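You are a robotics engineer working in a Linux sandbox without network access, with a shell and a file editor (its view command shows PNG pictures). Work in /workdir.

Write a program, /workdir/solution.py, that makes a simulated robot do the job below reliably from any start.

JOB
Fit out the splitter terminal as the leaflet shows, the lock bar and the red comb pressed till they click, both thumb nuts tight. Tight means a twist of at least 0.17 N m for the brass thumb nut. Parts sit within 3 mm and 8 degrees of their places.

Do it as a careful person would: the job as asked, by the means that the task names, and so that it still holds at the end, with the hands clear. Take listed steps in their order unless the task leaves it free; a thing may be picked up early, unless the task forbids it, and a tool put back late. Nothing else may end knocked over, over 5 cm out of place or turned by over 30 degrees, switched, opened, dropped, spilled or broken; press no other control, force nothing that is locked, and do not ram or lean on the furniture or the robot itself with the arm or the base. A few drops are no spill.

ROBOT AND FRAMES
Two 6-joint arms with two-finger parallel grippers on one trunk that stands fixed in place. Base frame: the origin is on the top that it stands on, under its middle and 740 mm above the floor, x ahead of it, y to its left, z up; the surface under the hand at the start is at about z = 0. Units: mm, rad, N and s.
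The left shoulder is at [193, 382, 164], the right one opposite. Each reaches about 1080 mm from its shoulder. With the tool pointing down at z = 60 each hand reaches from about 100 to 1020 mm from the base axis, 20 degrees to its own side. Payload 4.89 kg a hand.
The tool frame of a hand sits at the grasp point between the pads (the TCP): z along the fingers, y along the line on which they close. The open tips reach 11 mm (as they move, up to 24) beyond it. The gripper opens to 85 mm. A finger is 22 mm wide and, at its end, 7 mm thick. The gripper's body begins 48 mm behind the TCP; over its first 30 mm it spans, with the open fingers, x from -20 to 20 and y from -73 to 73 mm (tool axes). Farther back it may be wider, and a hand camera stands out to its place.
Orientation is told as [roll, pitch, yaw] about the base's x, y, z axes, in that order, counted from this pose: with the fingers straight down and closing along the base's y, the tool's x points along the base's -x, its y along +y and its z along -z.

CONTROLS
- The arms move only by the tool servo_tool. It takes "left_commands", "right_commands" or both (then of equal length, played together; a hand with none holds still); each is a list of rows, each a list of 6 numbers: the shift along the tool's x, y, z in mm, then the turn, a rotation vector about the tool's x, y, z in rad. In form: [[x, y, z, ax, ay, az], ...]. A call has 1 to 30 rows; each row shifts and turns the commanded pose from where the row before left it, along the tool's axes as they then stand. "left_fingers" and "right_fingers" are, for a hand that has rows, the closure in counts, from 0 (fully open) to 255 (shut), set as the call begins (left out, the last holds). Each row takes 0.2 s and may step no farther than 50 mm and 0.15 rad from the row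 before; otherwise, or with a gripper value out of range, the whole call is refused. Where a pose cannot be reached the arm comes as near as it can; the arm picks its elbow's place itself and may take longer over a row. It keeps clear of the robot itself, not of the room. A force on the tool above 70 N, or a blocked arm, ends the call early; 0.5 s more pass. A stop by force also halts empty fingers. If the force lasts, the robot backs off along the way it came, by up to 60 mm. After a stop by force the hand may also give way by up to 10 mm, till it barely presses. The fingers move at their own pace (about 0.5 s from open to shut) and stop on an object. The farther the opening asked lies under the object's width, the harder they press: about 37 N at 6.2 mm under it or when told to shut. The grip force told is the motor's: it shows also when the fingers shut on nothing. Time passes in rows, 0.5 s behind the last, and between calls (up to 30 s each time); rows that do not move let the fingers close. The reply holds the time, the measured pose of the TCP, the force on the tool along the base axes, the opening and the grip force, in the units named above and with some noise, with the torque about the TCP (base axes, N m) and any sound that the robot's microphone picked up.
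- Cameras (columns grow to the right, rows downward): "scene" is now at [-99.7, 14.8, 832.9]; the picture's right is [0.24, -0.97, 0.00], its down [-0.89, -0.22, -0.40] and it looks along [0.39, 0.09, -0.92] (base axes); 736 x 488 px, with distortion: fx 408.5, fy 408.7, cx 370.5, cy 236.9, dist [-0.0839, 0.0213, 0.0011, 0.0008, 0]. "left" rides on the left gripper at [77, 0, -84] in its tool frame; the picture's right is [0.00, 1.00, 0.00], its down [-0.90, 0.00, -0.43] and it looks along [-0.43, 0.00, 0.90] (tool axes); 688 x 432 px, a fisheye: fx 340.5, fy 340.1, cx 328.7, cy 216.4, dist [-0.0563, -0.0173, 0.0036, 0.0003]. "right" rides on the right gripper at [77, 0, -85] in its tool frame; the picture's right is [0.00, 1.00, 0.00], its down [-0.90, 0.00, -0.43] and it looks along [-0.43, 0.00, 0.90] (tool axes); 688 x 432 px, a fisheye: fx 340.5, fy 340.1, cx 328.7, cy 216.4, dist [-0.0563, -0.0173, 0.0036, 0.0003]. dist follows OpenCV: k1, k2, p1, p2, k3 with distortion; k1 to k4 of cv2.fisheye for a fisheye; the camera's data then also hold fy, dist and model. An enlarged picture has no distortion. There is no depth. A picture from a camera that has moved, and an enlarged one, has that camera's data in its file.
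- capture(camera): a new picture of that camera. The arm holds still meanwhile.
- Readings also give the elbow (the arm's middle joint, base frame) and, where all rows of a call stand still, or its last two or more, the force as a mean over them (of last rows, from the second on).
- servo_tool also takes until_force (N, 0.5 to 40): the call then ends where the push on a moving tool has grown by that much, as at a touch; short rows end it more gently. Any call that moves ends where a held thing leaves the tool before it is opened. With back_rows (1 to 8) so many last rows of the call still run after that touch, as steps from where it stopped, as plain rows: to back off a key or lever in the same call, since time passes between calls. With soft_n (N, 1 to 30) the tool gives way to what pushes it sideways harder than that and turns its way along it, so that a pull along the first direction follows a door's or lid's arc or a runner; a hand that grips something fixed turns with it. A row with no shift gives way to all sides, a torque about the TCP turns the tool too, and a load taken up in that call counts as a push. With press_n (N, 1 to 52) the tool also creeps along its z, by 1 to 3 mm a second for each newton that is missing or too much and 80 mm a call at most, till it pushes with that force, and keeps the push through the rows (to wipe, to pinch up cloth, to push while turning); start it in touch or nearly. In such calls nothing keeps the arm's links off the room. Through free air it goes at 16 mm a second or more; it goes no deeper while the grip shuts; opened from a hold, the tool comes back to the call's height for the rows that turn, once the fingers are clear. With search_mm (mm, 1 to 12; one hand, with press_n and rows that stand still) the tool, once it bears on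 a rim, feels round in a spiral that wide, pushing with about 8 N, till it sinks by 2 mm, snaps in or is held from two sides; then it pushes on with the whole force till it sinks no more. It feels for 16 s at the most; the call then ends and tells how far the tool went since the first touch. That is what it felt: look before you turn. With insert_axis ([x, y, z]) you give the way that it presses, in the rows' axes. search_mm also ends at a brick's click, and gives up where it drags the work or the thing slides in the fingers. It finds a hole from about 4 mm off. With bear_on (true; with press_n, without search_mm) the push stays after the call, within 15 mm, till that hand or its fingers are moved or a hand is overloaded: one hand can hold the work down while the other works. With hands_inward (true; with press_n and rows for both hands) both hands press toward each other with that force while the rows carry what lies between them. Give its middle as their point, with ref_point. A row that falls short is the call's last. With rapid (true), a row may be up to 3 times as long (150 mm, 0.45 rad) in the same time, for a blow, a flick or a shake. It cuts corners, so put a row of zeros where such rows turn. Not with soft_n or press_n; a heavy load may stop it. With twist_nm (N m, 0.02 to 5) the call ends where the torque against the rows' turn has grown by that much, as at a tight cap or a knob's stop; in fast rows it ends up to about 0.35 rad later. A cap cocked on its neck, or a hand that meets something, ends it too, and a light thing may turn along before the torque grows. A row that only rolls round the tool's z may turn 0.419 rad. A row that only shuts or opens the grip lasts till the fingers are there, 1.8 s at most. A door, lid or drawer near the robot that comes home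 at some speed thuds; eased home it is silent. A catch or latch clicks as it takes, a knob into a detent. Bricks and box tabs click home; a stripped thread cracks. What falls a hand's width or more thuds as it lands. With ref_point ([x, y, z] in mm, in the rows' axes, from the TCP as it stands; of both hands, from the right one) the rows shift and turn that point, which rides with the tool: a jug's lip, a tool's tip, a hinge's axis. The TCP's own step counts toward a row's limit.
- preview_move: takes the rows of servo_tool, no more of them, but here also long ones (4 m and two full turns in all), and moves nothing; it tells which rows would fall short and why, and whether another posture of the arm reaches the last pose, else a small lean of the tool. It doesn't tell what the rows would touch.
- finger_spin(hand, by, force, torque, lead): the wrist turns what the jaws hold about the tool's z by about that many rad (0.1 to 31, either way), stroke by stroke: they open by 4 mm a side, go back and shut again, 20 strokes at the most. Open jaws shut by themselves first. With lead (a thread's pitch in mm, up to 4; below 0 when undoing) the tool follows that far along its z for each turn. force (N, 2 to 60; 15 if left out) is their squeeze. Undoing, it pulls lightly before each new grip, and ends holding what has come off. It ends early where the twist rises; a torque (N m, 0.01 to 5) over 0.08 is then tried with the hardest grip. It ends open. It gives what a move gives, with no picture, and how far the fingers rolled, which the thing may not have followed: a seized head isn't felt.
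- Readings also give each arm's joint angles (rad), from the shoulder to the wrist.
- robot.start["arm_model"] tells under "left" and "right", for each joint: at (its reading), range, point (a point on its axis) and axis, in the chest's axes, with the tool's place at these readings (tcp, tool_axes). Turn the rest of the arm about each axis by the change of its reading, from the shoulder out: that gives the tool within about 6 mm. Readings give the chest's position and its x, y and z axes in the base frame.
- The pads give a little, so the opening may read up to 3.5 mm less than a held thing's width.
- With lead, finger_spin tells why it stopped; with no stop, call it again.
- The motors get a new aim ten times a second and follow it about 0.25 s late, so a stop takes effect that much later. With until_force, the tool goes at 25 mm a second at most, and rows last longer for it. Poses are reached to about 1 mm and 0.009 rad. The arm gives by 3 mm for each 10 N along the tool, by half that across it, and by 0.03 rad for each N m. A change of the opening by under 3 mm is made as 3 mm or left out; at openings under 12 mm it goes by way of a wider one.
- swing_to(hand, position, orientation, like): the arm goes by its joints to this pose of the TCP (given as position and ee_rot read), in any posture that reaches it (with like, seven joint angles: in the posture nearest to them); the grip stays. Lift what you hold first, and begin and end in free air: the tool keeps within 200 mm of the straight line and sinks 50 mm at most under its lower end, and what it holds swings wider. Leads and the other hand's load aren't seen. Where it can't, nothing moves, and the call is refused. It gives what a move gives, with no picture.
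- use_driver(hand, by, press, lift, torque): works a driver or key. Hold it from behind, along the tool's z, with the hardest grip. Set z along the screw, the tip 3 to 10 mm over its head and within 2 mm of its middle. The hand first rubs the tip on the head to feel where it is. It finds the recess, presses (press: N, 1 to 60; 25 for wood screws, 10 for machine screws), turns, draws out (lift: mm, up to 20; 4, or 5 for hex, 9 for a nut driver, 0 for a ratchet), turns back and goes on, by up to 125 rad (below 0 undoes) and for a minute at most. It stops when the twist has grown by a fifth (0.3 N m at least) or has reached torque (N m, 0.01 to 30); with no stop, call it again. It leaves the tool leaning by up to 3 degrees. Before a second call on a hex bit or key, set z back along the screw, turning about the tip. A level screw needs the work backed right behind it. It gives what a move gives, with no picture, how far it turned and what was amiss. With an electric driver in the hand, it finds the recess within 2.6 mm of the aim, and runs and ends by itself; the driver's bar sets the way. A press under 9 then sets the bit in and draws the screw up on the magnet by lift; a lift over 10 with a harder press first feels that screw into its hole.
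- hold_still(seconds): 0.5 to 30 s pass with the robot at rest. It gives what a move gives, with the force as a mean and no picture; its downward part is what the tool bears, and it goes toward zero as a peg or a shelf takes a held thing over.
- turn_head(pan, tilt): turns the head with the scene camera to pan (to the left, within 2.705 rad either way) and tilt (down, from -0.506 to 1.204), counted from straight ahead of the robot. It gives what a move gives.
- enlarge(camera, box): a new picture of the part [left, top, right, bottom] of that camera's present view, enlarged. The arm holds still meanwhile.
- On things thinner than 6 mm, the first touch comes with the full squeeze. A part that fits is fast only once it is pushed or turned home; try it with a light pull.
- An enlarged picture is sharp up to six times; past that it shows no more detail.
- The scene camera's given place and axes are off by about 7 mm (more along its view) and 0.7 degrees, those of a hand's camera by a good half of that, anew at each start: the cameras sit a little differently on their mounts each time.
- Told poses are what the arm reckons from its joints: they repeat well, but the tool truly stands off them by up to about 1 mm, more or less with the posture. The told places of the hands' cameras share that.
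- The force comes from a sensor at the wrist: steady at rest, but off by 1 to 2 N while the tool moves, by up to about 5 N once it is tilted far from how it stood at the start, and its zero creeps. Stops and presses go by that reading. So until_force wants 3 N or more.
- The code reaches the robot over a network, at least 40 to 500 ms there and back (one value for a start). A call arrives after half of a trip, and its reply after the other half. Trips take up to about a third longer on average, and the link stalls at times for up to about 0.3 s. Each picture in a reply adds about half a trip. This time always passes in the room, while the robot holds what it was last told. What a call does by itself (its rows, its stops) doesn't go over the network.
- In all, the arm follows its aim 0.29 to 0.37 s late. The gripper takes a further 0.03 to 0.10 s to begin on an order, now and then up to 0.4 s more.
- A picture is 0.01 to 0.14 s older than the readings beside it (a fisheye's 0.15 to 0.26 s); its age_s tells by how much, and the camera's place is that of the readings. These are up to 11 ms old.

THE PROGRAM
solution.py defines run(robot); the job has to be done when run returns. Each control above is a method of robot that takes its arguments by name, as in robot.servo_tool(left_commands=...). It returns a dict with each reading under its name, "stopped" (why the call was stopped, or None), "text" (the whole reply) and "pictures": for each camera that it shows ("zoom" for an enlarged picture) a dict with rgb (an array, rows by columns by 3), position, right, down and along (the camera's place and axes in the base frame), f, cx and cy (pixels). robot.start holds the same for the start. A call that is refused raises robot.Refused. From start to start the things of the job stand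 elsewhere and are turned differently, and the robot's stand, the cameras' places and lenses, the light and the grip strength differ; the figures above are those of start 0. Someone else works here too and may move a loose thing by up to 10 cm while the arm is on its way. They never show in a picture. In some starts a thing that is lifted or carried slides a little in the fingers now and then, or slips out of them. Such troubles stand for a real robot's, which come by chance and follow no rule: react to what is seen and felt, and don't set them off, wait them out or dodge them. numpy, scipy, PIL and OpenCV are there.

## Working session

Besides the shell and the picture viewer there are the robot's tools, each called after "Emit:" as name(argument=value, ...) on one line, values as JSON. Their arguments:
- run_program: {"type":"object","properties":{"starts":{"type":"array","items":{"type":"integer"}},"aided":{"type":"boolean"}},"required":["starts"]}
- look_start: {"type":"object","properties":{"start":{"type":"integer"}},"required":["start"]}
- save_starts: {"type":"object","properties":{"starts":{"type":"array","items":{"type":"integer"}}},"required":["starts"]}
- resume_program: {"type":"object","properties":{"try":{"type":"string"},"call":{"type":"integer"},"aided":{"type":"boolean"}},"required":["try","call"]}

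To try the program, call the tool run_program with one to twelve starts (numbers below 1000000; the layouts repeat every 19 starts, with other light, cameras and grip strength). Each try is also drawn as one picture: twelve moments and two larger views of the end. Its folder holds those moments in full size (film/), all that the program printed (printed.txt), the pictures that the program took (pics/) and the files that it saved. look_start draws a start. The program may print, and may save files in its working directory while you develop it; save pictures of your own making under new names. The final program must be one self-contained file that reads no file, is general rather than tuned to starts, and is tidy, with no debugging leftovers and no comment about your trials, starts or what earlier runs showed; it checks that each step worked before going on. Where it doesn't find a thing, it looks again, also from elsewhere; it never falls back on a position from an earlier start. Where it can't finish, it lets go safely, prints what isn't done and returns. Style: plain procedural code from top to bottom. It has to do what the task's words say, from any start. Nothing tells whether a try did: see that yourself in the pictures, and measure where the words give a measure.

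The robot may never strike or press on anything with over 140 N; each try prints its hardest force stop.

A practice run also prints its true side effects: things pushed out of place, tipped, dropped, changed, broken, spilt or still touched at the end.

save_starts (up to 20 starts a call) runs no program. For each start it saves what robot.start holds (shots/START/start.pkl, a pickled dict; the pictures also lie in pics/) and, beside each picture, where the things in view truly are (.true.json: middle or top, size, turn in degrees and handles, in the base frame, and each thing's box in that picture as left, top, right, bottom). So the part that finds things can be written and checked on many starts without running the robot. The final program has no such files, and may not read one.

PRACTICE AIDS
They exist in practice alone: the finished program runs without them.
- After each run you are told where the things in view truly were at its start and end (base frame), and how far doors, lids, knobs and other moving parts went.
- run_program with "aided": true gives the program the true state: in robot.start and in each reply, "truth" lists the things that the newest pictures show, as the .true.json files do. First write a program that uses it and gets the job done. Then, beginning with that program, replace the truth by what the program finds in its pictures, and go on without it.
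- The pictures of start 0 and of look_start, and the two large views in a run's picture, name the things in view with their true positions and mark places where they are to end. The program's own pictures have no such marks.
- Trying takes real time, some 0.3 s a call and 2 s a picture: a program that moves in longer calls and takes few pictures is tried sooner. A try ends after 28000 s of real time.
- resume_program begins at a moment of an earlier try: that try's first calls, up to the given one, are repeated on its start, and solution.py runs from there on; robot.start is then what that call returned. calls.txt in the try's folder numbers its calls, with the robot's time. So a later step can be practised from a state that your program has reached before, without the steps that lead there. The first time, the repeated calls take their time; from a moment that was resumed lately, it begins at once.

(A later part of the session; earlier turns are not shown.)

```bash
cd /workdir; cat src/d_find.py src/e_arm.py src/f_look.py
```

```text
# ---------------------------------------------------------------- finding things

def top_view(view, area, z, grain):
    """The picture laid on a level plane: its points, their log colour and which of them show."""
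    x, y = np.meshgrid(np.arange(*area[:2], grain), np.arange(*area[2:], grain))
    points = np.stack([x, y, 0 * x + z], -1)
    uv = shown(view, np.eye(4), points)
    return points, np.log(sample(smoothed(view, 0.8), uv) ** 2 + 4), framed(view, uv)


def spots(paint, points, half, turns, least):
    """Places (x, y, yaw) where a rectangle of paint stands out from its surroundings, best first."""
    grain = points[0, 1, 0] - points[0, 0, 0]
    band = max(1.5 * grain, 0.3 * min(half))
    n = int((np.hypot(*half) + band) / grain) + 1
    x, y = np.mgrid[-n:n + 1, -n:n + 1][::-1] * grain
    scores = []
    for a in turns:
        out = np.maximum(np.abs(x * np.cos(a) + y * np.sin(a)) - half[0],
                         np.abs(y * np.cos(a) - x * np.sin(a)) - half[1])
        inside, around = out <= 0, (out > 0) & (out < band)
        scores.append(cv2.filter2D(paint.astype(np.float32), -1, inside / inside.sum() - around / around.sum()))
    best, turn = np.max(scores, 0), np.argmax(scores, 0)
    width = 2 * int(min(half) / grain) + 3
    peaks = np.argwhere((best >= cv2.dilate(best, np.ones((width, width)))) & (best > least))
    peaks = sorted(map(tuple, peaks), key=lambda at: -best[at])
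    return [(*points[at][:2], turns[turn[at]]) for at in peaks]


def find_housing(view):
    """The housing's pose from a picture of the whole bench, and how well it agrees."""
    points, colour, seen = top_view(view, (0, 700, -550, 550), 10, 6.0)
    blueness = colour[..., 2] - colour[..., 0]
    grey = np.clip((blueness - np.percentile(blueness[seen], 30)) / 0.2, 0, 1) * seen
    best = (None, 0)
    for x, y, yaw in spots(grey, points, (90, 140), np.radians(np.arange(-90, 90, 5)), 0.15)[:4]:
        for turn in (0, np.pi):
            T = search(HOUSING, view, [flat(x, y, 0, yaw + turn + a) @ flat(25) for a in (-0.05, 0, 0.05)], 18, 3)
            T = fit(HOUSING, view, T, (5, 5, 4, 0.005, 0.005, 0.03))
            best = max(best, (T, agreement(HOUSING, view, T)), key=lambda found: found[1])
    return best


def find_leaflet(view):
    """The middle of the foot of the leaflet that stands behind the housing, or None."""
    starts = [now.housing @ flat(165, -5, 0, yaw) @ LEAFLET_LEAN for yaw in np.radians(np.arange(-7, 7.1, 1))]
    T = fit(LEAFLET, view, search(LEAFLET, view, starts, 57.5, 2.5), (3, 3, 3, 0.01, 0.01, 0.01), (5, 4, 3))
    return T @ inv(LEAFLET_LEAN) if agreement(LEAFLET, view, T, 2) > 0.4 else None


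def paint_of(name, colour):
    """How much each point looks like that part, from its log colour counted from the bench's."""
    r, g, b = np.moveaxis(colour, -1, 0)
    blue = np.minimum((b - r - 0.25) / 0.2, (b - g - 0.1) / 0.12)
    grey, yellow = (b - r) / 0.2, (np.minimum(r, g) - b - 0.1) / 0.3
    paint = {"green adapter": (g - np.maximum(r, b)) / 0.08, "blue adapter": blue, "drum": blue, "cover": blue,
             "lock bar": (r - b - 0.1) / 0.2, "comb": (r - g - 0.1) / 0.3, "splitter": np.maximum(grey, yellow),
             "grommet": np.minimum((-g - 0.3) / 0.5, np.minimum(grey + 0.7, 2.7 - grey)),
             "spacer": np.minimum(grey, 3.2 - grey), "thumb nut": np.maximum(yellow, np.minimum(grey, g / 0.1)),
             "cassette": np.minimum(b / 0.25, 3 - grey)}
    return np.clip(paint[name], 0, 1)


def along_bar(view, T, reach):
    """The lock bar's long edges leave its place along them open: find that by its ends."""
    return search(BAR_ENDS, view, [T @ flat(x) for x in range(-reach, reach + 1, 8)], (4, 0), 0.5)


def confirmed(name, view, T, within=1.2):
    """How well the picture agrees with the part at that pose, from 0 to 1."""
    share = agreement(KINDS[name], view, T, within)
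    return min(share, 0.35 + agreement(BAR_ENDS, view, T, 1.3 * within)) if name == "lock bar" else share


def settle(name, view, T, radius, swing):
    """Fit a part that lies level within radius mm and swing rad of T."""
    kind = KINDS[name]
    step = 2 / kind.size[0] * kind.turns + 1e-4
    count = int(swing / step) * kind.turns
    T = search(kind, view, [T @ flat(yaw=k * step) for k in range(-count, count + 1)], radius, 1.25)
    reach = max(2.5, 1.1 * zoom(view, T))
    sigma, reaches = (2, 2, 0.2, 0.002, 0.002, step), (reach, reach, max(0.6 * reach, 2), 2)
    if name == "lock bar":
        T = along_bar(view, fit(kind, view, T, sigma, reaches), 72)
    return fit(kind, view, T, sigma, reaches)


def covers(name, T, points, margin):
    """Which points lie over the part's footprint, grown by the margin."""
    local, size = carry(inv(T), points)[..., :2], KINDS[name].size
    if KINDS[name].turns:
        return (np.abs(local) < size[:2] + margin).all(-1)
    return np.linalg.norm(local, axis=-1) < size[0] + margin


def blocked(view, points):
    """Which points of the bench lie behind the robot, the housing or the furniture."""
    eye = view["eye"][:3, 3]
    rays = unit(points - eye)
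    hidden = screened(view, points) | (np.abs(carry(inv(now.housing), points)[:, 1]) > 590)
    for *centre, radius in view["balls"]:
        hidden |= (rays @ (centre - eye)) > np.sqrt(max(((centre - eye) ** 2).sum() - (radius + 3) ** 2, 0))
    for into, half in now.furniture:
        hull = np.c_[np.vstack([np.eye(3), -np.eye(3)]), -np.tile(half, 2)]
        hidden |= behind(hull, carry(into, eye), carry(into, points), 0)
    return hidden


def scan(view, area, names):
    """The parts of these kinds that the picture shows within the area, as (quality, name, pose)."""
    view = dict(view, screens=view["screens"] + [(SHELL, now.housing)])
    points, colour, seen = top_view(view, area, 9, 2.0)
    seen[seen] = ~blocked(view, points[seen])
    if seen.sum() < 100:
        return []
    usual = np.median(colour[seen], 0)
    levels = np.clip((colour - usual) * seen[..., None] * 128 + 128.5, 0, 255).astype(np.uint8)
    bench = usual + cv2.medianBlur(levels, 91) / 128 - 1
    eye, found = view["eye"][:3, 3], []
    for name in sorted(set(names), key=lambda name: (-KINDS[name].size[0], name)):
        kind = KINDS[name]
        half = np.array({"cover": (12, 6), "drum": (18, 18)}.get(name, kind.size[:2]))
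        paint = paint_of(name, colour - bench) * seen
        patch = cv2.connectedComponents((paint > 0.5).astype(np.uint8))[1]
        paint *= (np.bincount(patch.ravel())[patch] < 3 * np.prod(half + 5)) | (patch == 0)
        turns = np.linspace(0, np.pi, int(half[0] / 2) if kind.turns else 1, endpoint=False)
        for x, y, yaw in spots(paint, points, half, turns, 0.3)[:8]:
            ground = bench[int((y - area[2]) / 2), int((x - area[0]) / 2)]
            x, y = eye[:2] + ((x, y) - eye[:2]) * (eye[2] - 0.8 * kind.size[2]) / (eye[2] - 9)
            if any(quality > 0.55 and covers(*part, (x, y, 0), 5) for quality, *part in found):
                continue
            T = settle(name, view, flat(x, y, 0, yaw), 5 + half / 8, np.pi / 2 if half[0] < 21 else 12 / half[0])
            if block_gap(np.r_[T[:2, 3], 4, 0][None, None], now.shell)[0] < 4:
                continue
            grid = np.linspace(-0.8, 0.8, 7)
            uv = shown(view, T, [[(a * half[0], b * half[1], kind.size[2]) for a in grid] for b in grid])
            likeness = paint_of(name, np.log(sample(smoothed(view, 0.8), uv) ** 2 + 4) - ground) * framed(view, uv)
            found.append((confirmed(name, view, T) * min(1, likeness.mean() / 0.45), name, T))
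    return found

# ---------------------------------------------------------------- the arms and the room they need

SIDES = {"left": 1, "right": -1}
UP = np.array([0.0, 0.0, 1.0])


def other(hand):
    return "left" if hand == "right" else "right"


def tool(hand):
    turn = Rotation.from_euler("xyz", now.reply[hand + "_ee_rot"]).as_rotvec()
    return pose(now.reply[hand + "_position"], turn) @ DOWN


def opening(hand):
    return now.reply[hand + "_gripper_width"]


def tip_depth(width):
    """How far the finger tips reach beyond the TCP at this opening."""
    return np.sqrt(57.1 ** 2 - (width / 2 - 4.9) ** 2) - 32


def links(hand, tcp, axis):
    """The arm's joints, elbow up, for rows of TCP positions and tool axes."""
    side = SIDES[hand]
    shoulder = np.array([60.0, 420 * side, 164]) + 0 * tcp
    wrist = tcp - 242 * axis
    x, y, _ = (wrist - shoulder).T
    heading = np.arctan2(y, x) + side * np.arcsin(134 / np.maximum(np.hypot(x, y), 134))
    ahead = np.stack([np.cos(heading), np.sin(heading), 0 * x], 1)
    inward = side * np.cross(ahead, UP)
    across = side * np.cross(axis, inward)
    fifth = unit(across)
    span = wrist + 100 * fifth - shoulder
    u, v = (span * ahead).sum(1), span[:, 2]
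    bend = np.arccos(np.clip((u * u + v * v - 425 ** 2 - 392.2 ** 2) / (2 * 425 * 392.2), -1, 1))
    lift = np.arctan2(u, v) - np.arctan2(392.2 * np.sin(bend), 425 + 392.2 * np.cos(bend))
    elbow = shoulder + 425 * (np.sin(lift)[:, None] * ahead + np.cos(lift)[:, None] * UP)
    free = ((np.hypot(x, y) > 165) & (np.abs(heading) < 2.5) & (bend > 0.3) & (bend < 2.745)
            & (lift > -1.3) & (np.linalg.norm(across, axis=1) > 0.5))
    return SimpleNamespace(shoulder=shoulder, elbow=elbow, wrist=wrist, fifth=fifth, inward=inward, free=free)


def stance_of(hand, poses):
    """Tool poses as rows of position, lean (two numbers) and the last joint's angle."""
    x, axis, tcp = poses[:, :3, 0], poses[:, :3, 2], poses[:, :3, 3]
    fifth = links(hand, tcp, axis).fifth
    spin = np.arctan2((np.cross(fifth, x) * axis).sum(1), (fifth * x).sum(1))
    return np.c_[tcp, -axis[:, :2], spin]


def poses_of(hand, stances):
    tcp, lean, spin = stances[:, :3], stances[:, 3:5], stances[:, 5:]
    axis = -np.c_[lean, np.sqrt(1 - (lean ** 2).sum(1))]
    fifth = links(hand, tcp, axis).fifth
    x = np.cos(spin) * fifth + np.sin(spin) * np.cross(axis, fifth)
    poses = np.tile(np.eye(4), (len(tcp), 1, 1))
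    poses[:, :3] = np.stack([x, np.cross(axis, x), axis, tcp], 2)
    return poses


def hand_balls(width):
    """Balls (x, y, z, radius) that fill the gripper and its camera, in the tool frame."""
    tip, y = tip_depth(width), width / 2
    finger = [(x, y + 3.5, tip - 3.5, 3.5) for x in (-8, -2.7, 2.7, 8)]
    finger += [(x, y + 6.7, tip - z, 6.7) for x in (-5, 5) for z in (12, 22, 33)]
    finger += [(0, y + 14, tip - 55, 20), (0, 40 + width / 7, width / 3 - 73, 22), (0, 46, -85, 24)]
    body = [(0, 0, -80, 38), (0, 0, -110, 42), (0, 0, -145, 42), (-40, 0, -88, 19), (-40, 0, -115, 19),
            (55, 0, -112, 20), (81, -10, -99, 25), (81, 10, -99, 25)]
    return np.vstack([finger, np.array(finger) * (1, -1, 1, 1), body])


def arm_balls(hand, poses, carried):
    """Balls that fill the arm, as its root, its middle and its end with what that carries."""
    axis, tcp = poses[:, :3, 2], poses[:, :3, 3]
    a = links(hand, tcp, axis)
    side, first = a.inward, a.wrist + 100 * a.fifth
    root = [(a.shoulder - 120 * UP, 72), (a.shoulder - 60 * UP, 62), (a.shoulder + 10 * UP, 62)]
    root += [(a.shoulder + d * side, 62) for d in (60, 110, 160)]
    root += [(a.shoulder + 138 * side + t * (a.elbow - a.shoulder), 55) for t in np.linspace(0.12, 0.88, 7)]
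    middle = [(a.elbow + d * side, 60) for d in (160, 80, 7)]
    middle += [(a.elbow + 7 * side + t * (first - 134 * side - a.elbow), 44) for t in np.linspace(0.12, 1, 8)]
    middle += [(first - d * side, 43) for d in (145, 60, 0)]
    end = [(a.wrist + 50 * a.fifth, 42), (a.wrist - 15 * axis, 44), (a.wrist + 45 * axis, 42)]
    end += [(poses[:, :3, :3] @ ball[:3] + tcp, ball[3]) for ball in carried]
    return [np.stack([np.c_[p, np.full(len(p), r)] for p, r in group], 1) for group in (root, middle, end)], a.free


def mast_balls():
    pan = now.reply["head pan, tilt"][0]
    c, s = np.cos(pan), np.sin(pan)
    balls = [(0, 0, 10, 56), (0, 0, 55, 42)] + [(d * c, d * s, 92, 26) for d in (-25, 0, 27, 54)]
    balls += [(-100 * t * c, -100 * t * s, 100 + 730 * t, 28 + 50 * t) for t in np.linspace(0.04, 1, 18)]
    return np.array([balls])


def ball_gap(A, B):
    between = np.linalg.norm(A[:, :, None, :3] - B[:, None, :, :3], axis=-1)
    return (between - A[:, :, None, 3] - B[:, None, :, 3]).min((1, 2))


def block(T, x0, x1, y0, y1, z0, z1):
    """A box-shaped obstacle: the transform into its own frame and its half sizes."""
    low, high = np.array([x0, y0, z0]), np.array([x1, y1, z1])
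    return inv(T @ pose((low + high) / 2)), (high - low) / 2


def block_gap(balls, blocks):
    gap = np.full(len(balls), 99.0)
    for into, half in blocks:
        out = np.abs(carry(into, balls[..., :3])) - half
        distance = np.linalg.norm(np.maximum(out, 0), axis=-1) + np.minimum(out.max(-1), 0)
        gap = np.minimum(gap, (distance - balls[..., 3]).min(1))
    return gap


def room_left(hand, poses, carried, beside=None):
    """For each tool pose, the millimetres to spare toward the robot itself and the furniture."""
    poses = np.reshape(poses, (-1, 4, 4))
    (root, middle, end), free = arm_balls(hand, poses, carried)
    there = tool(other(hand)) if beside is None else beside
    partner = np.hstack(arm_balls(other(hand), there[None], hand_balls(85))[0])
    moving = np.hstack([root[:, 3:], middle, end])
    spare = np.min([ball_gap(end, root) - 27, ball_gap(moving, partner) - 27,
                    ball_gap(moving, mast_balls()) - 4, block_gap(moving, now.furniture) - 6], 0)
    return np.where(free & (np.abs(stance_of(hand, poses)[:, 5]) < 2.97), spare, -99)


# ---------------------------------------------------------------- moving

def call(control, **arguments):
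    now.reply = {**now.reply, "heard": "", **getattr(now.robot, control)(**arguments)}
    now.heard |= "snap" in str(now.reply["heard"]) or "click" in str(now.reply["heard"])
    return now.reply


def rows_through(poses):
    return [six_of(inv(A) @ B).tolist() for A, B in zip(poses, poses[1:])]


def servo(hand, rows, width=None, **options):
    """Play rows; width (mm) is the opening to ask for. Returns why the robot stopped, or None."""
    if width is not None:
        options[hand + "_fingers"] = int(np.clip(round((85.2 - width) * 3), 0, 255))
    for first in range(0, len(rows), 30):
        if call("servo_tool", **{hand + "_commands": rows[first:first + 30]}, **options)["stopped"]:
            break
    return now.reply["stopped"]


def on_grid(hand, goal, pivot=(0, 0, 0)):
    """The arm moves in whole millimetres and half degrees: the nearest such pose, for the pivot point."""
    here, notch = tool(hand), np.radians(0.5)
    turn = Rotation.from_matrix(goal[:3, :3] @ here[:3, :3].T).as_rotvec()
    T = pose(turn=np.round(turn / notch) * notch) @ here
    T[:3, 3] += carry(goal, pivot) - carry(T, pivot)
    T[:3, 3] = here[:3, 3] + np.round(T[:3, 3] - here[:3, 3])
    return T


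def straight(hand, goal, step=25, rest=0, **options):
    """Go straight to the goal in rows of at most step mm, then stand for rest rows."""
    start = tool(hand)
    way = six_of(inv(start) @ goal)
    n = int(max(np.linalg.norm(way[:3]) / step, np.linalg.norm(way[3:]) / 0.12)) + 1
    rows = rows_through([start @ twist(way * k / n) for k in range(n + 1)])
    return servo(hand, rows + [[0] * 6] * rest, **options)


def path_through(hand, stances):
    """Tool poses along a chain of stances, near enough to each other to be the ends of rows."""
    path = [stances[:1]]
    for a, b in zip(stances, stances[1:]):
        poses = poses_of(hand, np.linspace(a, b, 25))
        steps = np.array([six_of(inv(A) @ B) for A, B in zip(poses, poses[1:])])
        size = np.maximum(np.linalg.norm(steps[:, :3], axis=1) / 40, np.linalg.norm(steps[:, 3:], axis=1) / 0.125)
        gone = np.r_[0, np.cumsum(size + 1e-6)]
        share = np.interp(np.linspace(0, gone[-1], int(gone[-1]) + 2)[1:], gone, np.linspace(0, 1, 25))
        path.append(a + share[:, None] * (b - a))
    return poses_of(hand, np.vstack(path))


def route(hand, goal, carried, beside=None):
    """Free poses from where the hand is to the goal, above all that lies on the bench, or None."""
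    def spare(poses):
        low = block_gap(arm_balls(hand, poses, carried)[0][2], now.low_ground)
        return np.minimum(room_left(hand, poses, carried, beside), low)

    ends = np.array([tool(hand), goal])
    first, last = stance_of(hand, ends)
    least = min(0, spare(ends).min()) - 1
    dice = np.random.default_rng(0)
    for attempt in range(250):
        shares = [(), (0.5,), (0, 1), (0.3, 0.7)][attempt and attempt % 3 + 1]
        vias = np.array([first + share * (last - first) for share in shares]).reshape(-1, 6)
        size = min(25 + 3 * attempt, 180)
        vias[:, :3] += dice.normal((0, 0, 0.6), 0.5, (len(vias), 3)) * size
        vias[:, 3:] *= dice.uniform(0.3, 1.1, (len(vias), 3)) ** (attempt > 10)
        stances = np.vstack([first, vias, last])
        if spare(poses_of(hand, stances)).min() > least:
            path = path_through(hand, stances)
            if spare(path).min() > least:
                return path
    return None


def part_balls(name):
    """Balls that fill the lowest layer of a part."""
    x, y, _ = KINDS[name].size - 4
    return np.array([(a, b, 4, 4) for a in np.linspace(-x, x, int(x / 7) + 2) for b in np.linspace(-y, y, int(y / 10) + 2)])


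def carried_by(hand, width=None):
    """Balls that fill the hand, at its present opening or the one asked for, and its load."""
    balls = hand_balls(opening(hand) if width is None else width)
    if now.held and now.held.hand == hand:
        load = part_balls(now.held.name)
        balls = np.vstack([balls, np.c_[carry(now.held.pose, load[:, :3]), load[:, 3]]])
    return balls


def travel(hand, goal, width=None):
    """Go to the goal by a free way. Returns whether the hand got there."""
    for _ in range(3):
        path = route(hand, goal, carried_by(hand, width))
        if path is None or servo(hand, rows_through(path), width):
            return False
        miss = six_of(inv(goal) @ tool(hand))
        if np.linalg.norm(miss[:3]) < 8 and np.linalg.norm(miss[3:]) < 0.04:
            return True
    return False


def rest_pose(hand):
    """High up, with the shoulder turned away from the work."""
    return flat(190, 170 * SIDES[hand], 620, -0.8 * SIDES[hand]) @ DOWN


def rest(hand):
    return np.linalg.norm(tool(hand)[:3, 3] - rest_pose(hand)[:3, 3]) < 15 or travel(hand, rest_pose(hand))

# ---------------------------------------------------------------- looking

def finger_screen(width):
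    tip, y = tip_depth(width), width / 2
    return shape(both([
        box(-12, 12, y + 2, y + 8.5, tip - 40, tip + 1),
        rect(-13, 13, y + 3, y + 15, tip - 5) + rect(-20, 20, y + 1, y + 34, tip - 50) + rect(-20, 20, 0, 73, -70),
        box(-38, 21, 0, 40, -80, -48)]))


def snap(camera, place=None, corners=None):
    """A new picture: the whole one, or enlarged to the corners (points in the frame of place)."""
    if place is None:
        view = now.wide[camera] = as_view(call("capture", camera=camera)["pictures"][camera], camera)
    else:
        wide = as_view(now.wide[camera], camera)
        uv = shown(wide, place, corners)
        size = np.array(wide["rgb"].shape[1::-1])
        low = np.clip(uv.min(0), 0, size - 40)
        high = np.clip(uv.max(0), low + 40, size)
        reply = call("enlarge", camera=camera, box=[int(v) for v in (*low, *high)])
        view = as_view(reply["pictures"]["zoom"], camera)
    view["balls"] = np.vstack([mast_balls()[0, :12]] + [
        np.hstack(arm_balls(hand, tool(hand)[None], hand_balls(opening(hand)))[0][:1 if hand == camera else 3])[0]
        for hand in SIDES])
    if camera in SIDES:
        view["screens"] = [(finger_screen(opening(camera)), tool(camera))]
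    return view


def set_furniture(leaflet=None):
    """What the arms keep away from. The bench's fixtures stand at fixed places round the housing."""
    H = now.housing
    now.furniture = [block(H, 400, 1200, -900, 900, 0, 320),        # the bench opposite
                     block(H, -500, 400, 636, 1200, 0, 280),        # the neighbour's bench
                     block(H, -15, 1200, -1400, -695, -50, 830),    # the reel rack
                     block(H, 250, 345, 433, 528, 0, 84),           # the roll of labels
                     block(H, 238, 400, -565, -350, 0, 115)]        # the box of connectors
    if leaflet is None:
        now.furniture.append(block(H @ flat(125) @ LEAFLET_LEAN, 0, 315, -280, 280, -120, 0))
    else:
        now.furniture += [block(leaflet @ LEAFLET_LEAN, 0, 315, -211, 211, -10, 0),
                          block(leaflet, 5, 195, -211, 211, 0, 8), block(leaflet, 100, 195, -211, 211, 0, 170)]
    now.shell = [block(H, -115, 65, -139.5, 139.5, 0, 11), block(H, -112, 71, -58, 58, 0, 31),
                 block(H, -112, 65, -139.5, 139.5, 0, 31), block(H, -28, 28, -70, 70, 0, 55),
                 block(H, 24, 50, -163, 163, 0, 9), block(H, -86, -60, -163, 163, 0, 9)]
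    now.low_ground = [block(H, -900, 900, -900, 900, -50, 26), block(H, -118, 68, -142, 142, 0, 37),
                      block(H, -8, 8, -66, 66, 0, 58)]


def sight_housing(view, reach):
    """The housing as this picture has it, looked for within reach mm of where it is thought to be."""
    toward = unit(view["eye"][:3, 3] - now.housing[:3, 3])
    T = search(HOUSING, view, [pose(d * toward) @ now.housing for d in range(-18, 19, 6)], reach, 3)
    T = search(HOUSING, view, [pose(d * toward) @ T @ flat(yaw=a) for d in (-3, 0, 3) for a in (-0.02, 0, 0.02)], 3, 1)
    T = fit(HOUSING, view, T, (6, 6, 8, 0.015, 0.015, 0.02), (10, 7, 7, 5, 3.5, 2.5, 2))
    return T if agreement(HOUSING, view, T) > 0.5 else None


def calibrate(hand):
    """Find how the hand's camera sits on its mount, from the housing seen from several sides."""
    sights = []
    for yaw, pitch in ((-0.9, 0), (0, 0.35), (0.9, 0), (0, -0.05), (-0.5, 0.2), (0.5, 0.2)):
        goal = now.housing @ flat(-30, 0, 0, yaw - 0.5 * SIDES[hand]) @ pose((0, 0, 150), (0, pitch, 0)) @ DOWN
        if len(sights) < 4 and room_left(hand, goal, hand_balls(85))[0] > 0 and travel(hand, goal, 85):
            straight(hand, goal, rest=2)
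            view = snap(hand, now.housing, box(-115, 65, -140, 140, 0, 30))
            seen = sight_housing(view, 36)
            if seen is not None:
                sights.append((view["told"], inv(view["eye"]) @ seen))
    if len(sights) < 3:
        return False

    def misfit(x):
        H = now.housing @ twist(x[6:])
        errors = [six_of(inv(H) @ told @ twist(x[:6]) @ seen) / np.repeat((0.3, 0.002), 3) for told, seen in sights]
        return np.r_[np.ravel(errors), x[:6] / (5, 5, 8, 0.01, 0.01, 0.01), six_of(H)[2:5] / (0.4, 0.001, 0.001)]

    solved = least_squares(misfit, np.zeros(12), x_scale=np.tile(np.repeat((1, 0.003), 3), 2), loss="soft_l1")
    now.mount[hand] = twist(solved.x[:6])
    now.housing = now.housing @ twist(solved.x[6:])
    log("calibrated", hand, len(sights), solved.x[:6] * np.repeat((1, 1000), 3), six_of(now.housing) * np.repeat((1, 1000), 3), np.abs(solved.fun).max())  # DEV
    return True


def set_up():
    """Find the housing and the leaflet, and how the three cameras sit on their mounts."""
    now.housing, quality = find_housing(now.wide["scene"])
    set_furniture()
    for hand in SIDES:
        straight(hand, raised(tool(hand), 370 - tool(hand)[2, 3]), 40)
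    for hand in SIDES:
        rest(other(hand))
        calibrate(hand)
    rest("right")
    call("turn_head", pan=0, tilt=1.2)
    snap("scene")
    view = snap("scene", now.housing, box(-120, 260, -290, 290, 0, 30))
    seen = sight_housing(view, 30)
    now.mount["scene"] = inv(view["told"]) @ now.housing @ inv(seen) @ view["told"]
    set_furniture(find_leaflet(dict(view, eye=view["told"] @ now.mount["scene"])))


def note_parts(found, least):
    """Bring the list of loose parts up to date with what was found. Returns the parts seen."""
    seen = []
    for quality, name, T in sorted(found, key=lambda part: -part[0] - KINDS[part[1]].size[0] / 500):
        if quality < 0.28 or any(covers(p.name, p.pose, T[:3, 3], 8) or covers(name, T, p.pose[:3, 3], 8) for p in seen):
            continue
        known = [p for p in now.parts if p.name == name and covers(name, p.pose, T[:3, 3], 2)]
        if known:
            known[0].pose, known[0].quality = T, quality
            seen.append(known[0])
        elif quality > least and sum(p.name == name for p in seen) < now.wanted.count(name):
            seen.append(SimpleNamespace(name=name, pose=T, quality=quality))
            now.parts.append(seen[-1])
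    return seen


def area_round(T, dx, dy):
    return T[0, 3] - dx, T[0, 3] + dx, T[1, 3] - dy, T[1, 3] + dy


def survey():
    """List the loose parts from enlarged pictures of the whole bench, with both arms out of the way."""
    for hand in SIDES:
        rest(hand)
    found = []
    for x, y in itertools.product((-170, 160), (-340, 0, 340)):
        centre = now.housing @ flat(x, y)
        found += scan(snap("scene", centre, slab(190, 250, 0, 20)), area_round(centre, 200, 260), now.wanted)
    now.parts = []
    note_parts(found, 0.45)
```

```bash
cd /workdir; cat src/g_grasp.py src/h_fetch.py
```

```text
# ---------------------------------------------------------------- choosing a grip

HOVER = 64


def raised(T, height):
    return pose((0, 0, height)) @ T


def obstacles(part):
    """The housing and all loose parts but this one, as blocks."""
    others = [(p.pose, KINDS[p.name].size) for p in now.parts if p is not part]
    return now.shell + [block(T, -x, x, -y, y, 0, z) for T, (x, y, z) in others]


def grips(name):
    """The ways to hold a part. With a plain one it can go straight into its seat."""
    kind, ways = KINDS[name], []
    for quarter, shift, pitch, extra in itertools.product(
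            np.arange(0, 4, 1 if kind.turns else 0.25), kind.shifts,
            (0, 0.15, -0.15, 0.3, -0.3, 0.45, -0.45, 0.6, -0.6), (14, 8)):
        across = int(quarter) % 2 * kind.turns
        if across < len(kind.widths):
            width = kind.widths[across]
            tip = (-shift - 6 * np.sign(pitch) * (abs(pitch) > 0.2), 0, kind.tip + 11 * np.sin(abs(pitch)))
            plain = not (across or pitch or shift != kind.shifts[0])
            ways.append(SimpleNamespace(
                tool=flat(yaw=quarter * np.pi / 2) @ pose(tip, (0, pitch, 0)) @ DOWN @ flat(z=-tip_depth(width)),
                width=width, open=width + extra, plain=plain,
                cost=20 * (not plain) + 20 * abs(pitch) + 4 * across + abs(shift - kind.shifts[0]) / 15 - extra / 3))
    return ways


def touches(name):
    """The ways to set the shut fingers on top of a part, to slide it."""
    ways = []
    for yaw, roll, pitch in itertools.product(np.arange(16) * np.pi / 8, (0, 0.2, -0.2, 0.4, -0.4), (0, 0.25, -0.25, 0.5, -0.5)):
        T = flat(yaw=yaw) @ pose(turn=(roll, pitch, 0)) @ DOWN
        corner = np.r_[-np.sign(T[2, :2].round(3)) * (11, 7), tip_depth(0)]
        ways.append(SimpleNamespace(tool=flat(z=KINDS[name].size[2]) @ T @ pose(-corner), width=0, open=0,
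                                    plain=False, cost=70 + 10 * np.hypot(2 * roll, pitch)))
    return ways


def clearance(poses, balls, blocks):
    centres = balls[:, :3] @ poses[:, :3, :3].transpose(0, 2, 1) + poses[:, None, :3, 3]
    return block_gap(np.dstack([centres, np.tile(balls[:, 3], (len(poses), 1))]), blocks)


def room_around(hand, poses, balls):
    """The arm's room at these poses, straight over them and drawn back from them."""
    return np.min([room_left(hand, at, balls, rest_pose(other(hand)))
                   for at in (poses, raised(poses, HOVER), poses @ flat(z=-HOVER))], 0)


def with_room(part, ways, place):
    """Those ways that have room with the part at that place, each with its hand, best first."""
    chosen, blocks = [], obstacles(part)
    for hand, wide in itertools.product(SIDES, sorted({way.open for way in ways})):
        some = [way for way in ways if way.open == wide]
        poses, balls = np.array([place @ way.tool for way in some]), hand_balls(wide)
        reach = np.hypot(*(place[:2, 3] - (60, 420 * SIDES[hand])))
        for way, room, gap in zip(some, room_around(hand, poses, balls), clearance(poses, balls, blocks)):
            if room > 0 and gap > 1:
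                cost = way.cost + 12 / gap + 30 / (room + 3) + reach / 200
                chosen.append(SimpleNamespace(**{**vars(way), "hand": hand, "cost": cost}))
    return sorted(chosen, key=lambda grip: grip.cost)


def choose_grips(part):
    return with_room(part, grips(part.name), part.pose) or with_room(part, touches(part.name), part.pose)


def free_places(part, places, hand):
    """Those of the places (part poses) where the part would lie clear and could be gripped plainly."""
    blocks = obstacles(part) + now.furniture
    places = places[clearance(places, part_balls(part.name), blocks) > 9]
    good = np.zeros(len(places), bool)
    for way in [way for way in grips(part.name) if way.plain][::2 if KINDS[part.name].turns else 8]:
        poses, balls = places @ way.tool, hand_balls(way.open)
        good |= (clearance(poses, balls, blocks) > 6) & (room_around(hand, poses, balls) > 6)
    return places[good]


def staging_place(part, grip):
    """The nearest place on the bench where the part can be put down and taken again plainly."""
    spread = [now.housing @ flat(x, y) for x in range(-250, 131, 12) for y in range(-450, 451, 25)]
    spread.sort(key=lambda T: apart(T, part.pose) + 0.5 * apart(T, now.housing))
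    yaws = [yaw_of(part.pose)] + [yaw_of(now.housing) + k * np.pi / 2 for k in range(4)] * KINDS[part.name].turns
    for first in range(0, len(spread), 60):
        places = np.array([flat(*T[:2, 3], 0, yaw) for T in spread[first:first + 60] for yaw in yaws])
        for place in free_places(part, places, grip.hand):
            poses, balls = (place @ grip.tool)[None], hand_balls(grip.open)
            if min(clearance(poses, balls, obstacles(part)), room_around(grip.hand, poses, balls)) > 4:
                return place
    return None


def sliding_place(part, touch):
    """The nearest place to which the part can be slid in a straight line, and where it can be gripped."""
    blocks, body, ways = obstacles(part) + now.furniture, part_balls(part.name), grips(part.name)
    least = min(3, clearance(part.pose[None], body, blocks)[0] - 0.5)
    for distance, turn in itertools.product(range(20, 150, 15), np.arange(16) * np.pi / 8):
        line = np.array([part.pose @ flat(d * np.cos(turn), d * np.sin(turn)) for d in np.linspace(0, distance, 9)])
        poses = line @ touch.tool
        if (clearance(line, body, blocks).min() > least and clearance(poses, hand_balls(0), blocks).min() > 1
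                and room_around(touch.hand, poses, hand_balls(0)).min() > 0
                and with_room(part, ways, line[-3]) and with_room(part, ways, line[-1])):
            return line[-1]
    return None

# ---------------------------------------------------------------- taking a part

STILL = [[0] * 6]


def lower(hand, goal, force=6, step=3):
    """Go straight to the goal, but stop at a touch. Returns how far over the goal the tool is."""
    straight(hand, goal, step, until_force=force)
    return tool(hand)[2, 3] - goal[2, 3]


def holding():
    """Whether the part that was gripped is still between the fingers."""
    return now.held is not None and abs(opening(now.held.hand) - now.held.width + 1) < 3.5


def let_go(hand, width, rise=HOVER):
    servo(hand, STILL, width)
    now.held = None
    straight(hand, raised(tool(hand), rise))


def look_closely(part, grip):
    """From over the part: is it there? Its place and those of its neighbours are corrected."""
    reach = max(KINDS[part.name].size[0] + 20, 100)
    view = snap(grip.hand, part.pose, slab(reach, 100, 0, 20))
    seen = note_parts(scan(view, area_round(part.pose, reach + 30, reach + 30), now.wanted), 0.7)
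    show("look", view, [(KINDS[p.name], p.pose) for p in seen])  # DEV
    if not any(p is part for p in seen):
        now.parts = [p for p in now.parts if p is not part]
        return False
    return True


def take(part, grip):
    """Come down on the part, grip it and lift it. Returns whether the hand holds it."""
    hand, lying = grip.hand, flat(*part.pose[:2, 3], 0, yaw_of(part.pose))
    goal = lying @ grip.tool
    straight(hand, goal @ flat(z=-25), width=grip.open, rest=1)
    short = lower(hand, on_grid(hand, goal), 8, 5)
    if short < 2:
        straight(hand, on_grid(hand, goal), rest=1)
        servo(hand, STILL, grip.width - 7)
        off = six_of(inv(goal) @ tool(hand)) * (1, 0, 1, 0, 1, 0)
        held = inv(grip.tool @ twist(off))
        if not KINDS[part.name].turns:
            held = held @ flat(yaw=yaw_of(grip.tool @ DOWN))
        now.held = SimpleNamespace(name=part.name, hand=hand, pose=held, gripped=held, width=grip.width)
        log("take", part.name, hand, grip.plain, "short", short, "width", opening(hand), now.reply[hand + "_grip_force"], force(hand))  # DEV
        if holding() and not straight(hand, raised(tool(hand), HOVER), 16) and holding():
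            return True
    log("take failed", part.name, short, opening(hand), now.reply["stopped"])  # DEV
    let_go(hand, grip.open)
    return False


def put_down(part, grip, place):
    """Carry the held part to a place on the bench and leave it there."""
    hand, goal = grip.hand, place @ grip.tool
    if travel(hand, raised(goal, HOVER)) and not straight(hand, raised(goal, 24)):
        lower(hand, raised(goal, -3), 4)
        log("put down", place[:2, 3], tool(hand)[2, 3] - goal[2, 3], now.reply["stopped"])  # DEV
        part.pose = place
    let_go(hand, grip.open)


def put_aside():
    """Free the hand: a part that it still holds goes back on the bench."""
    held, hand = now.held, now.held.hand
    straight(hand, raised(tool(hand), max(0, HOVER + 4 - (tool(hand) @ held.pose)[2, 3])), 10)
    part = SimpleNamespace(name=held.name, pose=tool(hand) @ held.pose, quality=1)
    grip = SimpleNamespace(hand=hand, tool=inv(held.gripped), open=held.width + 14)
    place = staging_place(part, grip) if holding() else None
    if place is None:
        let_go(hand, grip.open, 0)
    else:
        now.parts.append(part)
        put_down(part, grip, place)


def slide(part, touch, place):
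    """Set the shut fingers on the part and slide it to that place."""
    hand, goal = touch.hand, part.pose @ touch.tool
    straight(hand, raised(goal, 8), width=0, rest=1)
    if abs(lower(hand, raised(goal, -5), 4, 2) - 5) < 3.5:
        straight(hand, raised(tool(hand), -2))
        log("slide", tool(hand)[2, 3] - goal[2, 3], force(hand), part.pose[:2, 3], place[:2, 3])  # DEV
        straight(hand, place @ inv(part.pose) @ tool(hand), 5, until_force=15)
        part.pose = flat(*(tool(hand) @ inv(touch.tool))[:2, 3], 0, yaw_of(part.pose))
        log("slid", force(hand), now.reply["stopped"])  # DEV
    straight(hand, raised(tool(hand), HOVER))


def pick_up(name):
    """Get a part of that kind into a hand, gripped plainly. Returns whether that worked."""
    for attempt in range(12):
        if not any(p.name == name for p in now.parts):
            survey()
        options = [(grip, p) for p in now.parts if p.name == name for grip in choose_grips(p)[:1]]
        if not options:
            return False
        grip, part = min(options, key=lambda option: option[0].cost - 10 * option[1].quality)
        before = part.pose
        if not (rest(other(grip.hand)) and travel(grip.hand, before @ grip.tool @ flat(z=-HOVER), grip.open)):
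            log("no way", name, now.reply["stopped"])  # DEV
            continue
        servo(grip.hand, STILL)
        if not look_closely(part, grip):
            log("not there", name, before[:2, 3])  # DEV
            continue
        here = tool(grip.hand) @ flat(z=HOVER)
        near = [g for g in choose_grips(part) if g.hand == grip.hand and g.plain >= grip.plain
                and (np.abs(six_of(inv(here) @ part.pose @ g.tool)) < np.repeat((12, 0.2), 3)).all()]
        if not near:
            log("moved", name, before[:2, 3], part.pose[:2, 3])  # DEV
            continue
        grip = near[0]
        if grip.plain:
            if take(part, grip):
                now.parts = [p for p in now.parts if p is not part]
                return True
        elif grip.width:
            place = staging_place(part, grip)
            if place is not None and take(part, grip):
                put_down(part, grip, place)
        else:
            place = sliding_place(part, grip)
            if place is not None:
                slide(part, grip, place)
    return False
```

```bash
cd /workdir; cat src/i_seat.py dbg.py; cat dev.py; cat tools/dl.py tools/lg.py tools/ed.py
```

```text
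# ---------------------------------------------------------------- seating a part

def seat(name, x, y, z, entry):
    """A part's place in the housing, and how far over it the part meets its guides."""
    return SimpleNamespace(name=name, pose=flat(x, y, z, np.pi / 2), entry=entry)


STEPS = ([seat("green adapter", -83, y, 14.1, 10.4) for y in (105, 63, 21, -21)]
         + [seat("blue adapter", -83, y, 14.1, 10.4) for y in (-63, -105)]
         + [seat("lock bar", -83, 0, 24, 9.3)]
         + [seat("grommet", 63.5, y, 14.3, 16.7) for y in (45, -45)]
         + [seat("drum", 0, y, 4.2, 12.6) for y in (105, -105)]
         + [seat("splitter", 0, 0, 4.2, 6.6)]
         + [seat("spacer", 0, y, 4.2, 49.7) for y in (58, -58)]
         + [seat("cassette", 0, 0, 22.2, 31.7), seat("comb", 0, 0, 24.2, 4.7), seat("cover", 0, 0, 33.2, 20.7)]
         + [seat("thumb nut", 0, y, 35.7, 18.2) for y in (58, -58)])
# How far over its seat a part may rest before it is pressed or screwed home.
PROUD = {"lock bar": 3.5, "comb": 3.5, "thumb nut": 10}
TORQUE = 0.25


def close_reaches(view, T):
    reach = max(3.0, 0.8 * zoom(view, T))
    return reach, reach, 0.6 * reach, 3, 2.5


def sight_load(view):
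    """How the held part sits in the fingers, as its pose in the tool frame, or None."""
    held, T = now.held, tool(now.held.hand)
    kind, gripped = KINDS[held.name], T @ held.gripped
    reaches, turn = close_reaches(view, gripped), 0.005 * kind.turns + 1e-4
    firm = (2, 0.7, 0.4, 0.003, 0.003, turn)
    there = fit(kind.near, view, search(kind.near, view, [gripped], (8, 1.5), 0.5), firm, reaches)
    if held.name == "lock bar":
        there = fit(kind, view, along_bar(view, there, 24), firm, reaches)
    quality = agreement(kind.near, view, there, 2)
    starts = [gripped @ pose((0, 0, z), (0, pitch, 0)) for z in range(-6, 2) for pitch in np.array([-12, -8, -4, -2, 0, 2, 4, 8, 12]) / max(50, 2 * kind.size[0])]  # DEV
    loose = fit(kind.near, view, search(kind.near, view, starts, (8, 1), 0.5), (2, 0.7, 1, 0.003, 0.02, turn), reaches)  # DEV
    log("  load", six_of(inv(gripped) @ there) * np.repeat((1, 1000), 3), quality, "loose", six_of(inv(gripped) @ loose)[[0, 2, 4]] * (1, 1, 1000), agreement(kind.near, view, loose, 2))  # DEV
    return inv(T) @ there if quality > 0.3 else None


def sight_seat(view, step):
    """The step's seat as this picture has it. Parts in the housing and in the hand hide some of it."""
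    H = now.housing
    screens = [(KINDS[done.name], H @ done.pose) for done in now.done if done.name != "cover"]
    load = [(KINDS[now.held.name], tool(now.held.hand) @ now.held.pose)] if now.held else []
    centre = H @ flat(*step.pose[:3, 3])
    x = adjust(HOUSING, [dict(view, screens=view["screens"] + screens + load)],
               lambda v, x: inv(v["eye"]) @ centre @ twist(x) @ inv(centre) @ H,
               (1, 1, 0.7, 0.002, 0.002, 0.004), 1.5 * np.array(close_reaches(view, centre)) - (0, 0, 0, 1.5, 1.25))
    place = centre @ twist(x) @ inv(centre) @ H @ step.pose
    log("  seat", x * np.repeat((1, 1000), 3))  # DEV
    if step.name == "comb":
        tray = fit(KINDS["cassette"], dict(view, screens=view["screens"] + load), place @ flat(z=-2),
                   (1, 1, 0.3, 0.002, 0.002, 0.01), close_reaches(view, place))
        place = tray @ flat(z=2)
    return place


def view_of_seat(hand, step):
    x, y, _ = KINDS[step.name].size + 45
    return snap(hand, now.housing @ step.pose, slab(x, y, 0, step.entry + 20))


def sits_right(hand, step):
    """Whether a picture from over the seat shows the part in it."""
    kind, view = KINDS[step.name], view_of_seat(hand, step)
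    place = sight_seat(view, step)
    view = dict(view, screens=view["screens"] + [(HOUSING, place @ inv(step.pose))])
    there = fit(kind.near, view, search(kind.near, view, [place], 1.5, 0.5),
                (1, 1, 1, 0.01, 0.01, 0.01 * kind.turns + 1e-4), close_reaches(view, place))
    show("seated", view, [(kind.near, there)])  # DEV
    log("  seated", six_of(inv(place) @ there) * np.repeat((1, 1000), 3), agreement(kind.near, view, there, 2))  # DEV
    return agreement(kind.near, view, there, 2) > 0.3


def press_home(hand, step):
    """Press the part down with the shut fingers, harder each time. Returns whether it clicked."""
    place, height = now.housing @ step.pose, KINDS[step.name].size[2] + tip_depth(0)
    turn = np.pi * round(yaw_of(inv(place) @ tool(hand) @ DOWN) / np.pi)
    for x in (0, 110, -110, 0) if step.name == "lock bar" else (0, 0):
        goal = place @ flat(x, 0, height, turn) @ DOWN
        straight(hand, raised(goal, 18), width=0, rest=2)
        short = lower(hand, raised(goal, -3), 5) - 3
        log("touch", x, short)  # DEV
        if short < PROUD[step.name] + 1:
            for depth in (7, 5, 4):         # the arm gives by 3 mm for each 10 N
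                stopped = servo(hand, [[0, 0, 1, 0, 0, 0]] * depth + STILL * 2)
                log("press", tool(hand)[2, 3] - goal[2, 3], force(hand), now.heard)  # DEV
                if stopped or now.heard:
                    break
            servo(hand, [[0, 0, -6, 0, 0, 0]] * 4)
        straight(hand, raised(goal, 18))
        if now.heard:
            break
    straight(hand, raised(goal, HOVER - 20))
    return bool(now.heard)


def screw_down(hand, goal):
    """Run the nut down its stud till the twist reaches TORQUE, twice over. Returns whether it did."""
    tight = 0
    for _ in range(7):
        stopped = call("finger_spin", hand=hand, by=31, force=15, torque=TORQUE, lead=1.0)["stopped"]
        log("spin", tool(hand)[:3, 3] - goal[:3, 3], stopped, now.reply["fingers rolled"], now.reply["strokes"])  # DEV
        tight = tight + 1 if stopped and "torque asked" in stopped else 0
        if tight == 2:
            return tool(hand)[2, 3] - goal[2, 3] < 2.5
    return False


def lead_in(step):
    """Bring the held part to its seat and lower it into its guides. Returns the tool's goal, or None."""
    held, hand = now.held, now.held.hand
    flips = [F for F in (np.eye(4), flat(yaw=np.pi))
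             if room_around(hand, (now.housing @ step.pose @ F @ inv(held.pose))[None], hand_balls(held.width)) > 0]
    if not flips:
        return None
    flip = min(flips, key=lambda F: abs((step.pose @ F @ inv(held.pose) @ flat(80))[1, 3]))
    goal = now.housing @ step.pose @ flip @ inv(held.pose)
    if not travel(hand, raised(goal, HOVER + 4 - step.pose[2, 3])):
        return None
    for attempt in range(4):
        if straight(hand, raised(goal, step.entry + 6), 10, rest=2) or not holding():
            return None
        view = view_of_seat(hand, step)
        seen = sight_load(view)
        show("load", view, [(KINDS[step.name].near, tool(hand) @ (held.pose if seen is None else seen))])  # DEV
        if seen is None:
            return None
        held.pose = seen
        goal = sight_seat(view, step) @ flip @ inv(held.pose)
        straight(hand, on_grid(hand, raised(goal, step.entry + 3), held.pose[:3, 3]), rest=2)
        miss = six_of(inv(raised(goal @ held.pose, step.entry + 3)) @ tool(hand) @ held.pose) * np.repeat((1, 1000), 3)  # DEV
        lower(hand, raised(tool(hand), -round(step.entry + 6)), 10 + 3 * attempt, 2)
        short = tool(hand)[2, 3] - goal[2, 3]
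        log("insert", step.name, "miss", miss[[0, 1, 5]], "short", short, force(hand), now.reply["stopped"])  # DEV
        if short < PROUD.get(step.name, 1.8) and holding():
            return goal
    return None


def fit_part(step):
    """Fetch the step's part, seat it and check it. Returns whether that worked."""
    for _ in range(4):
        if not pick_up(step.name):
            return False
        hand, width = now.held.hand, now.held.width
        goal = lead_in(step)
        if goal is None:
            log("LEAD-IN FAILED", now.reply["stopped"], opening(hand))  # DEV
            put_aside()
            continue
        now.heard = False
        home = step.name != "thumb nut" or screw_down(hand, goal)
        let_go(hand, width + (4 if step.name == "comb" else 8), HOVER + 10 - step.pose[2, 3])
        if step.name in ("lock bar", "comb"):
            home = press_home(hand, step)
            servo(hand, STILL, width + 14)
        return sits_right(hand, step) and home
    return False


def start_up(robot):
    now.robot, now.reply, now.held, now.parts, now.done, now.heard = robot, robot.start, None, [], [], False
    now.wanted = [step.name for step in STEPS]
    now.mount = {camera: np.eye(4) for camera in ("left", "right", "scene")}
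    now.on_tool = {hand: inv(tool(hand)) @ told_pose(robot.start["pictures"][hand]) for hand in SIDES}
    now.wide = {camera: as_view(robot.start["pictures"][camera], camera) for camera in now.mount}

import pickle,os
np.set_printoptions(precision=2,suppress=True,linewidth=190)
DBG=SimpleNamespace(n=0,calls=0,lines=[])
def fmt(a): return '%.2f'%a if isinstance(a,float) else ' '.join(str(a).split()).replace('[ ','[').replace(": the force on the tool changed by as much as was asked; the commanded pose now lies on the row's line, as far along as the tool got",'')
def log(*a):
    with open('log.txt','a') as f: f.write('%d %.0f '%(DBG.calls,now.reply['time_s'])+' '.join(map(fmt,a))+"\n")
def force(hand): return np.array(now.reply[hand+'_force'])
def keep(v,tag): pickle.dump({k:x for k,x in v.items() if not isinstance(k,tuple)},open(tag+'.pkl','wb'))
def show(tag,view,items):
    DBG.n+=1;im=(255*(view['rgb'][...,::-1]/255.)**.6).astype(np.uint8).copy()
    for model,T in items:
        o=edge_matches(model,view,T,5,5)
        if o:
            for (u,v),d,w in zip(o.uv-o.off[:,None]*o.normal,o.off,o.weight): cv2.circle(im,(int(u*16),int(v*16)),14,(0,255,0) if abs(d)<2 and w>.1 else (0,0,255),-1,cv2.LINE_AA,4)
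    cv2.imwrite('d%03d_%s.jpg'%(DBG.calls,tag),im);keep(dict(view,items=[T for m,T in items],tools={h:tool(h) for h in SIDES}),'d%03d_%s'%(DBG.calls,tag))
_call=call
def call(control,**arguments):
    DBG.calls+=1;r=_call(control,**arguments)
    if 'heard' in r['text'] or 'sound' in r['text']: log('  TEXT',[l for l in r['text'].split('\n') if 'heard' in l or 'sound' in l])
    if r['stopped'] and 'as much as was asked' not in r['text'] and control!='finger_spin': log('  STOP',[l for l in r['text'].split('\n') if l.startswith('stopped')])
    with open('texts.txt','a') as f: f.write('#%d %s %s\n%s\n'%(DBG.calls,control,{k:(v if 'commands' not in k else (len(v),np.sum(v,0))) for k,v in arguments.items()},r['text']))
    return r
def checkpoint():
    pickle.dump({k:v for k,v in vars(now).items() if k not in('robot',)},open('cp%03d.pk'%DBG.calls,'wb'));log('CHECKPOINT')
def restore(robot,path):
    vars(now).update(pickle.load(open(path,'rb')));now.robot=robot;now.reply={**now.reply,**robot.start};DBG.calls=int(path[-6:-3])
from dev import *
G=src('abcdefghi');globals().update({k:v for k,v in G.items() if not k.startswith('__')})
def state(run,n=None):
    d=glob.glob(f'/workdir/runs/{run:03d}_*')[0] if isinstance(run,int) else '/workdir/runs/'+run
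    cps=sorted(glob.glob(d+'/cp*.pk'));cp=[c for c in cps if n is None or int(os.path.basename(c)[2:-3])<=n][-1]
    vars(now).update(pickle.load(open(cp,'rb')));return d
def view(d,n,tag): return pickle.load(open(f'{d}/d{n:03d}_{tag}.pkl','rb'))
import sys,glob,re,numpy as np
def nums(s): return [float(x) for x in re.findall(r'-?\d+\.?\d*(?:e-?\d+)?',s)]
for a in sys.argv[1:]:
  for d in sorted(glob.glob('/workdir/runs/'+a+'*')):
    print('==',d.split('/')[-1]);L=open(d+'/log.txt').read().split('\n');st={};last=''
    for l in L:
        w=l.split(' ',2)
        if len(w)<3: continue
        t=w[2];k=t.split()[0];show=True;v=nums(t)
        if k=='CHECKPOINT' or t.startswith('put down') or k in('slid','touch','spin') : show=False
        if k=='take' and 'failed' not in t: show=False;last=t.split(' left')[0].split(' right')[0][5:]
        if k=='load': show=v[6]<.45 or (v[10]>v[6]+.1 and (abs(v[8])>1.5 or abs(v[9])>25)) or abs(v[0])>2.5 or abs(v[1])>1.2;st.setdefault('loadq',[]).append(v[6]);t+=' '+last
        if k=='seat': show=max(map(abs,v[:3]))>1.6
        if k=='seated': show=v[6]<.5 or max(map(abs,v[:3]))>1.6;t+=' '+last
        if k=='insert': s=float(t.split('short ')[1].split()[0]);show=s>(10 if 'nut' in t else 3.5 if 'bar' in t or 'comb' in t else 1.2)
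        if k=='press': show='True' in t and v[3]>40
        if k=='TEXT': show='snap' not in t
        if k=='spin': show='None' not in t and 'torque asked' not in t
        if t.startswith("[('"):
            q=re.findall(r"\('([a-z ]+)', (\d+)",t);t='found %d '%len(q)+' '.join(n+b for n,b in q if int(b)<65)
        if show: print(w[0],t[:230])
def sub(f,a,b):
    f='/workdir/src/'+f if '/' not in f else f
    s=open(f).read(); assert s.count(a)==1,(f,s.count(a),a); open(f,'w').write(s.replace(a,b))
def redef(f,name,new):
    import re
    f='/workdir/src/'+f if '/' not in f else f
    s=open(f).read(); m=re.search(r'^def %s\(.*?(?=^\n\n\S|\Z)'%name,s,re.S|re.M); assert m,name
    open(f,'w').write(s[:m.start()]+new.strip('\n')+'\n'+s[m.end():])cat: dev.py: No such file or directory
```

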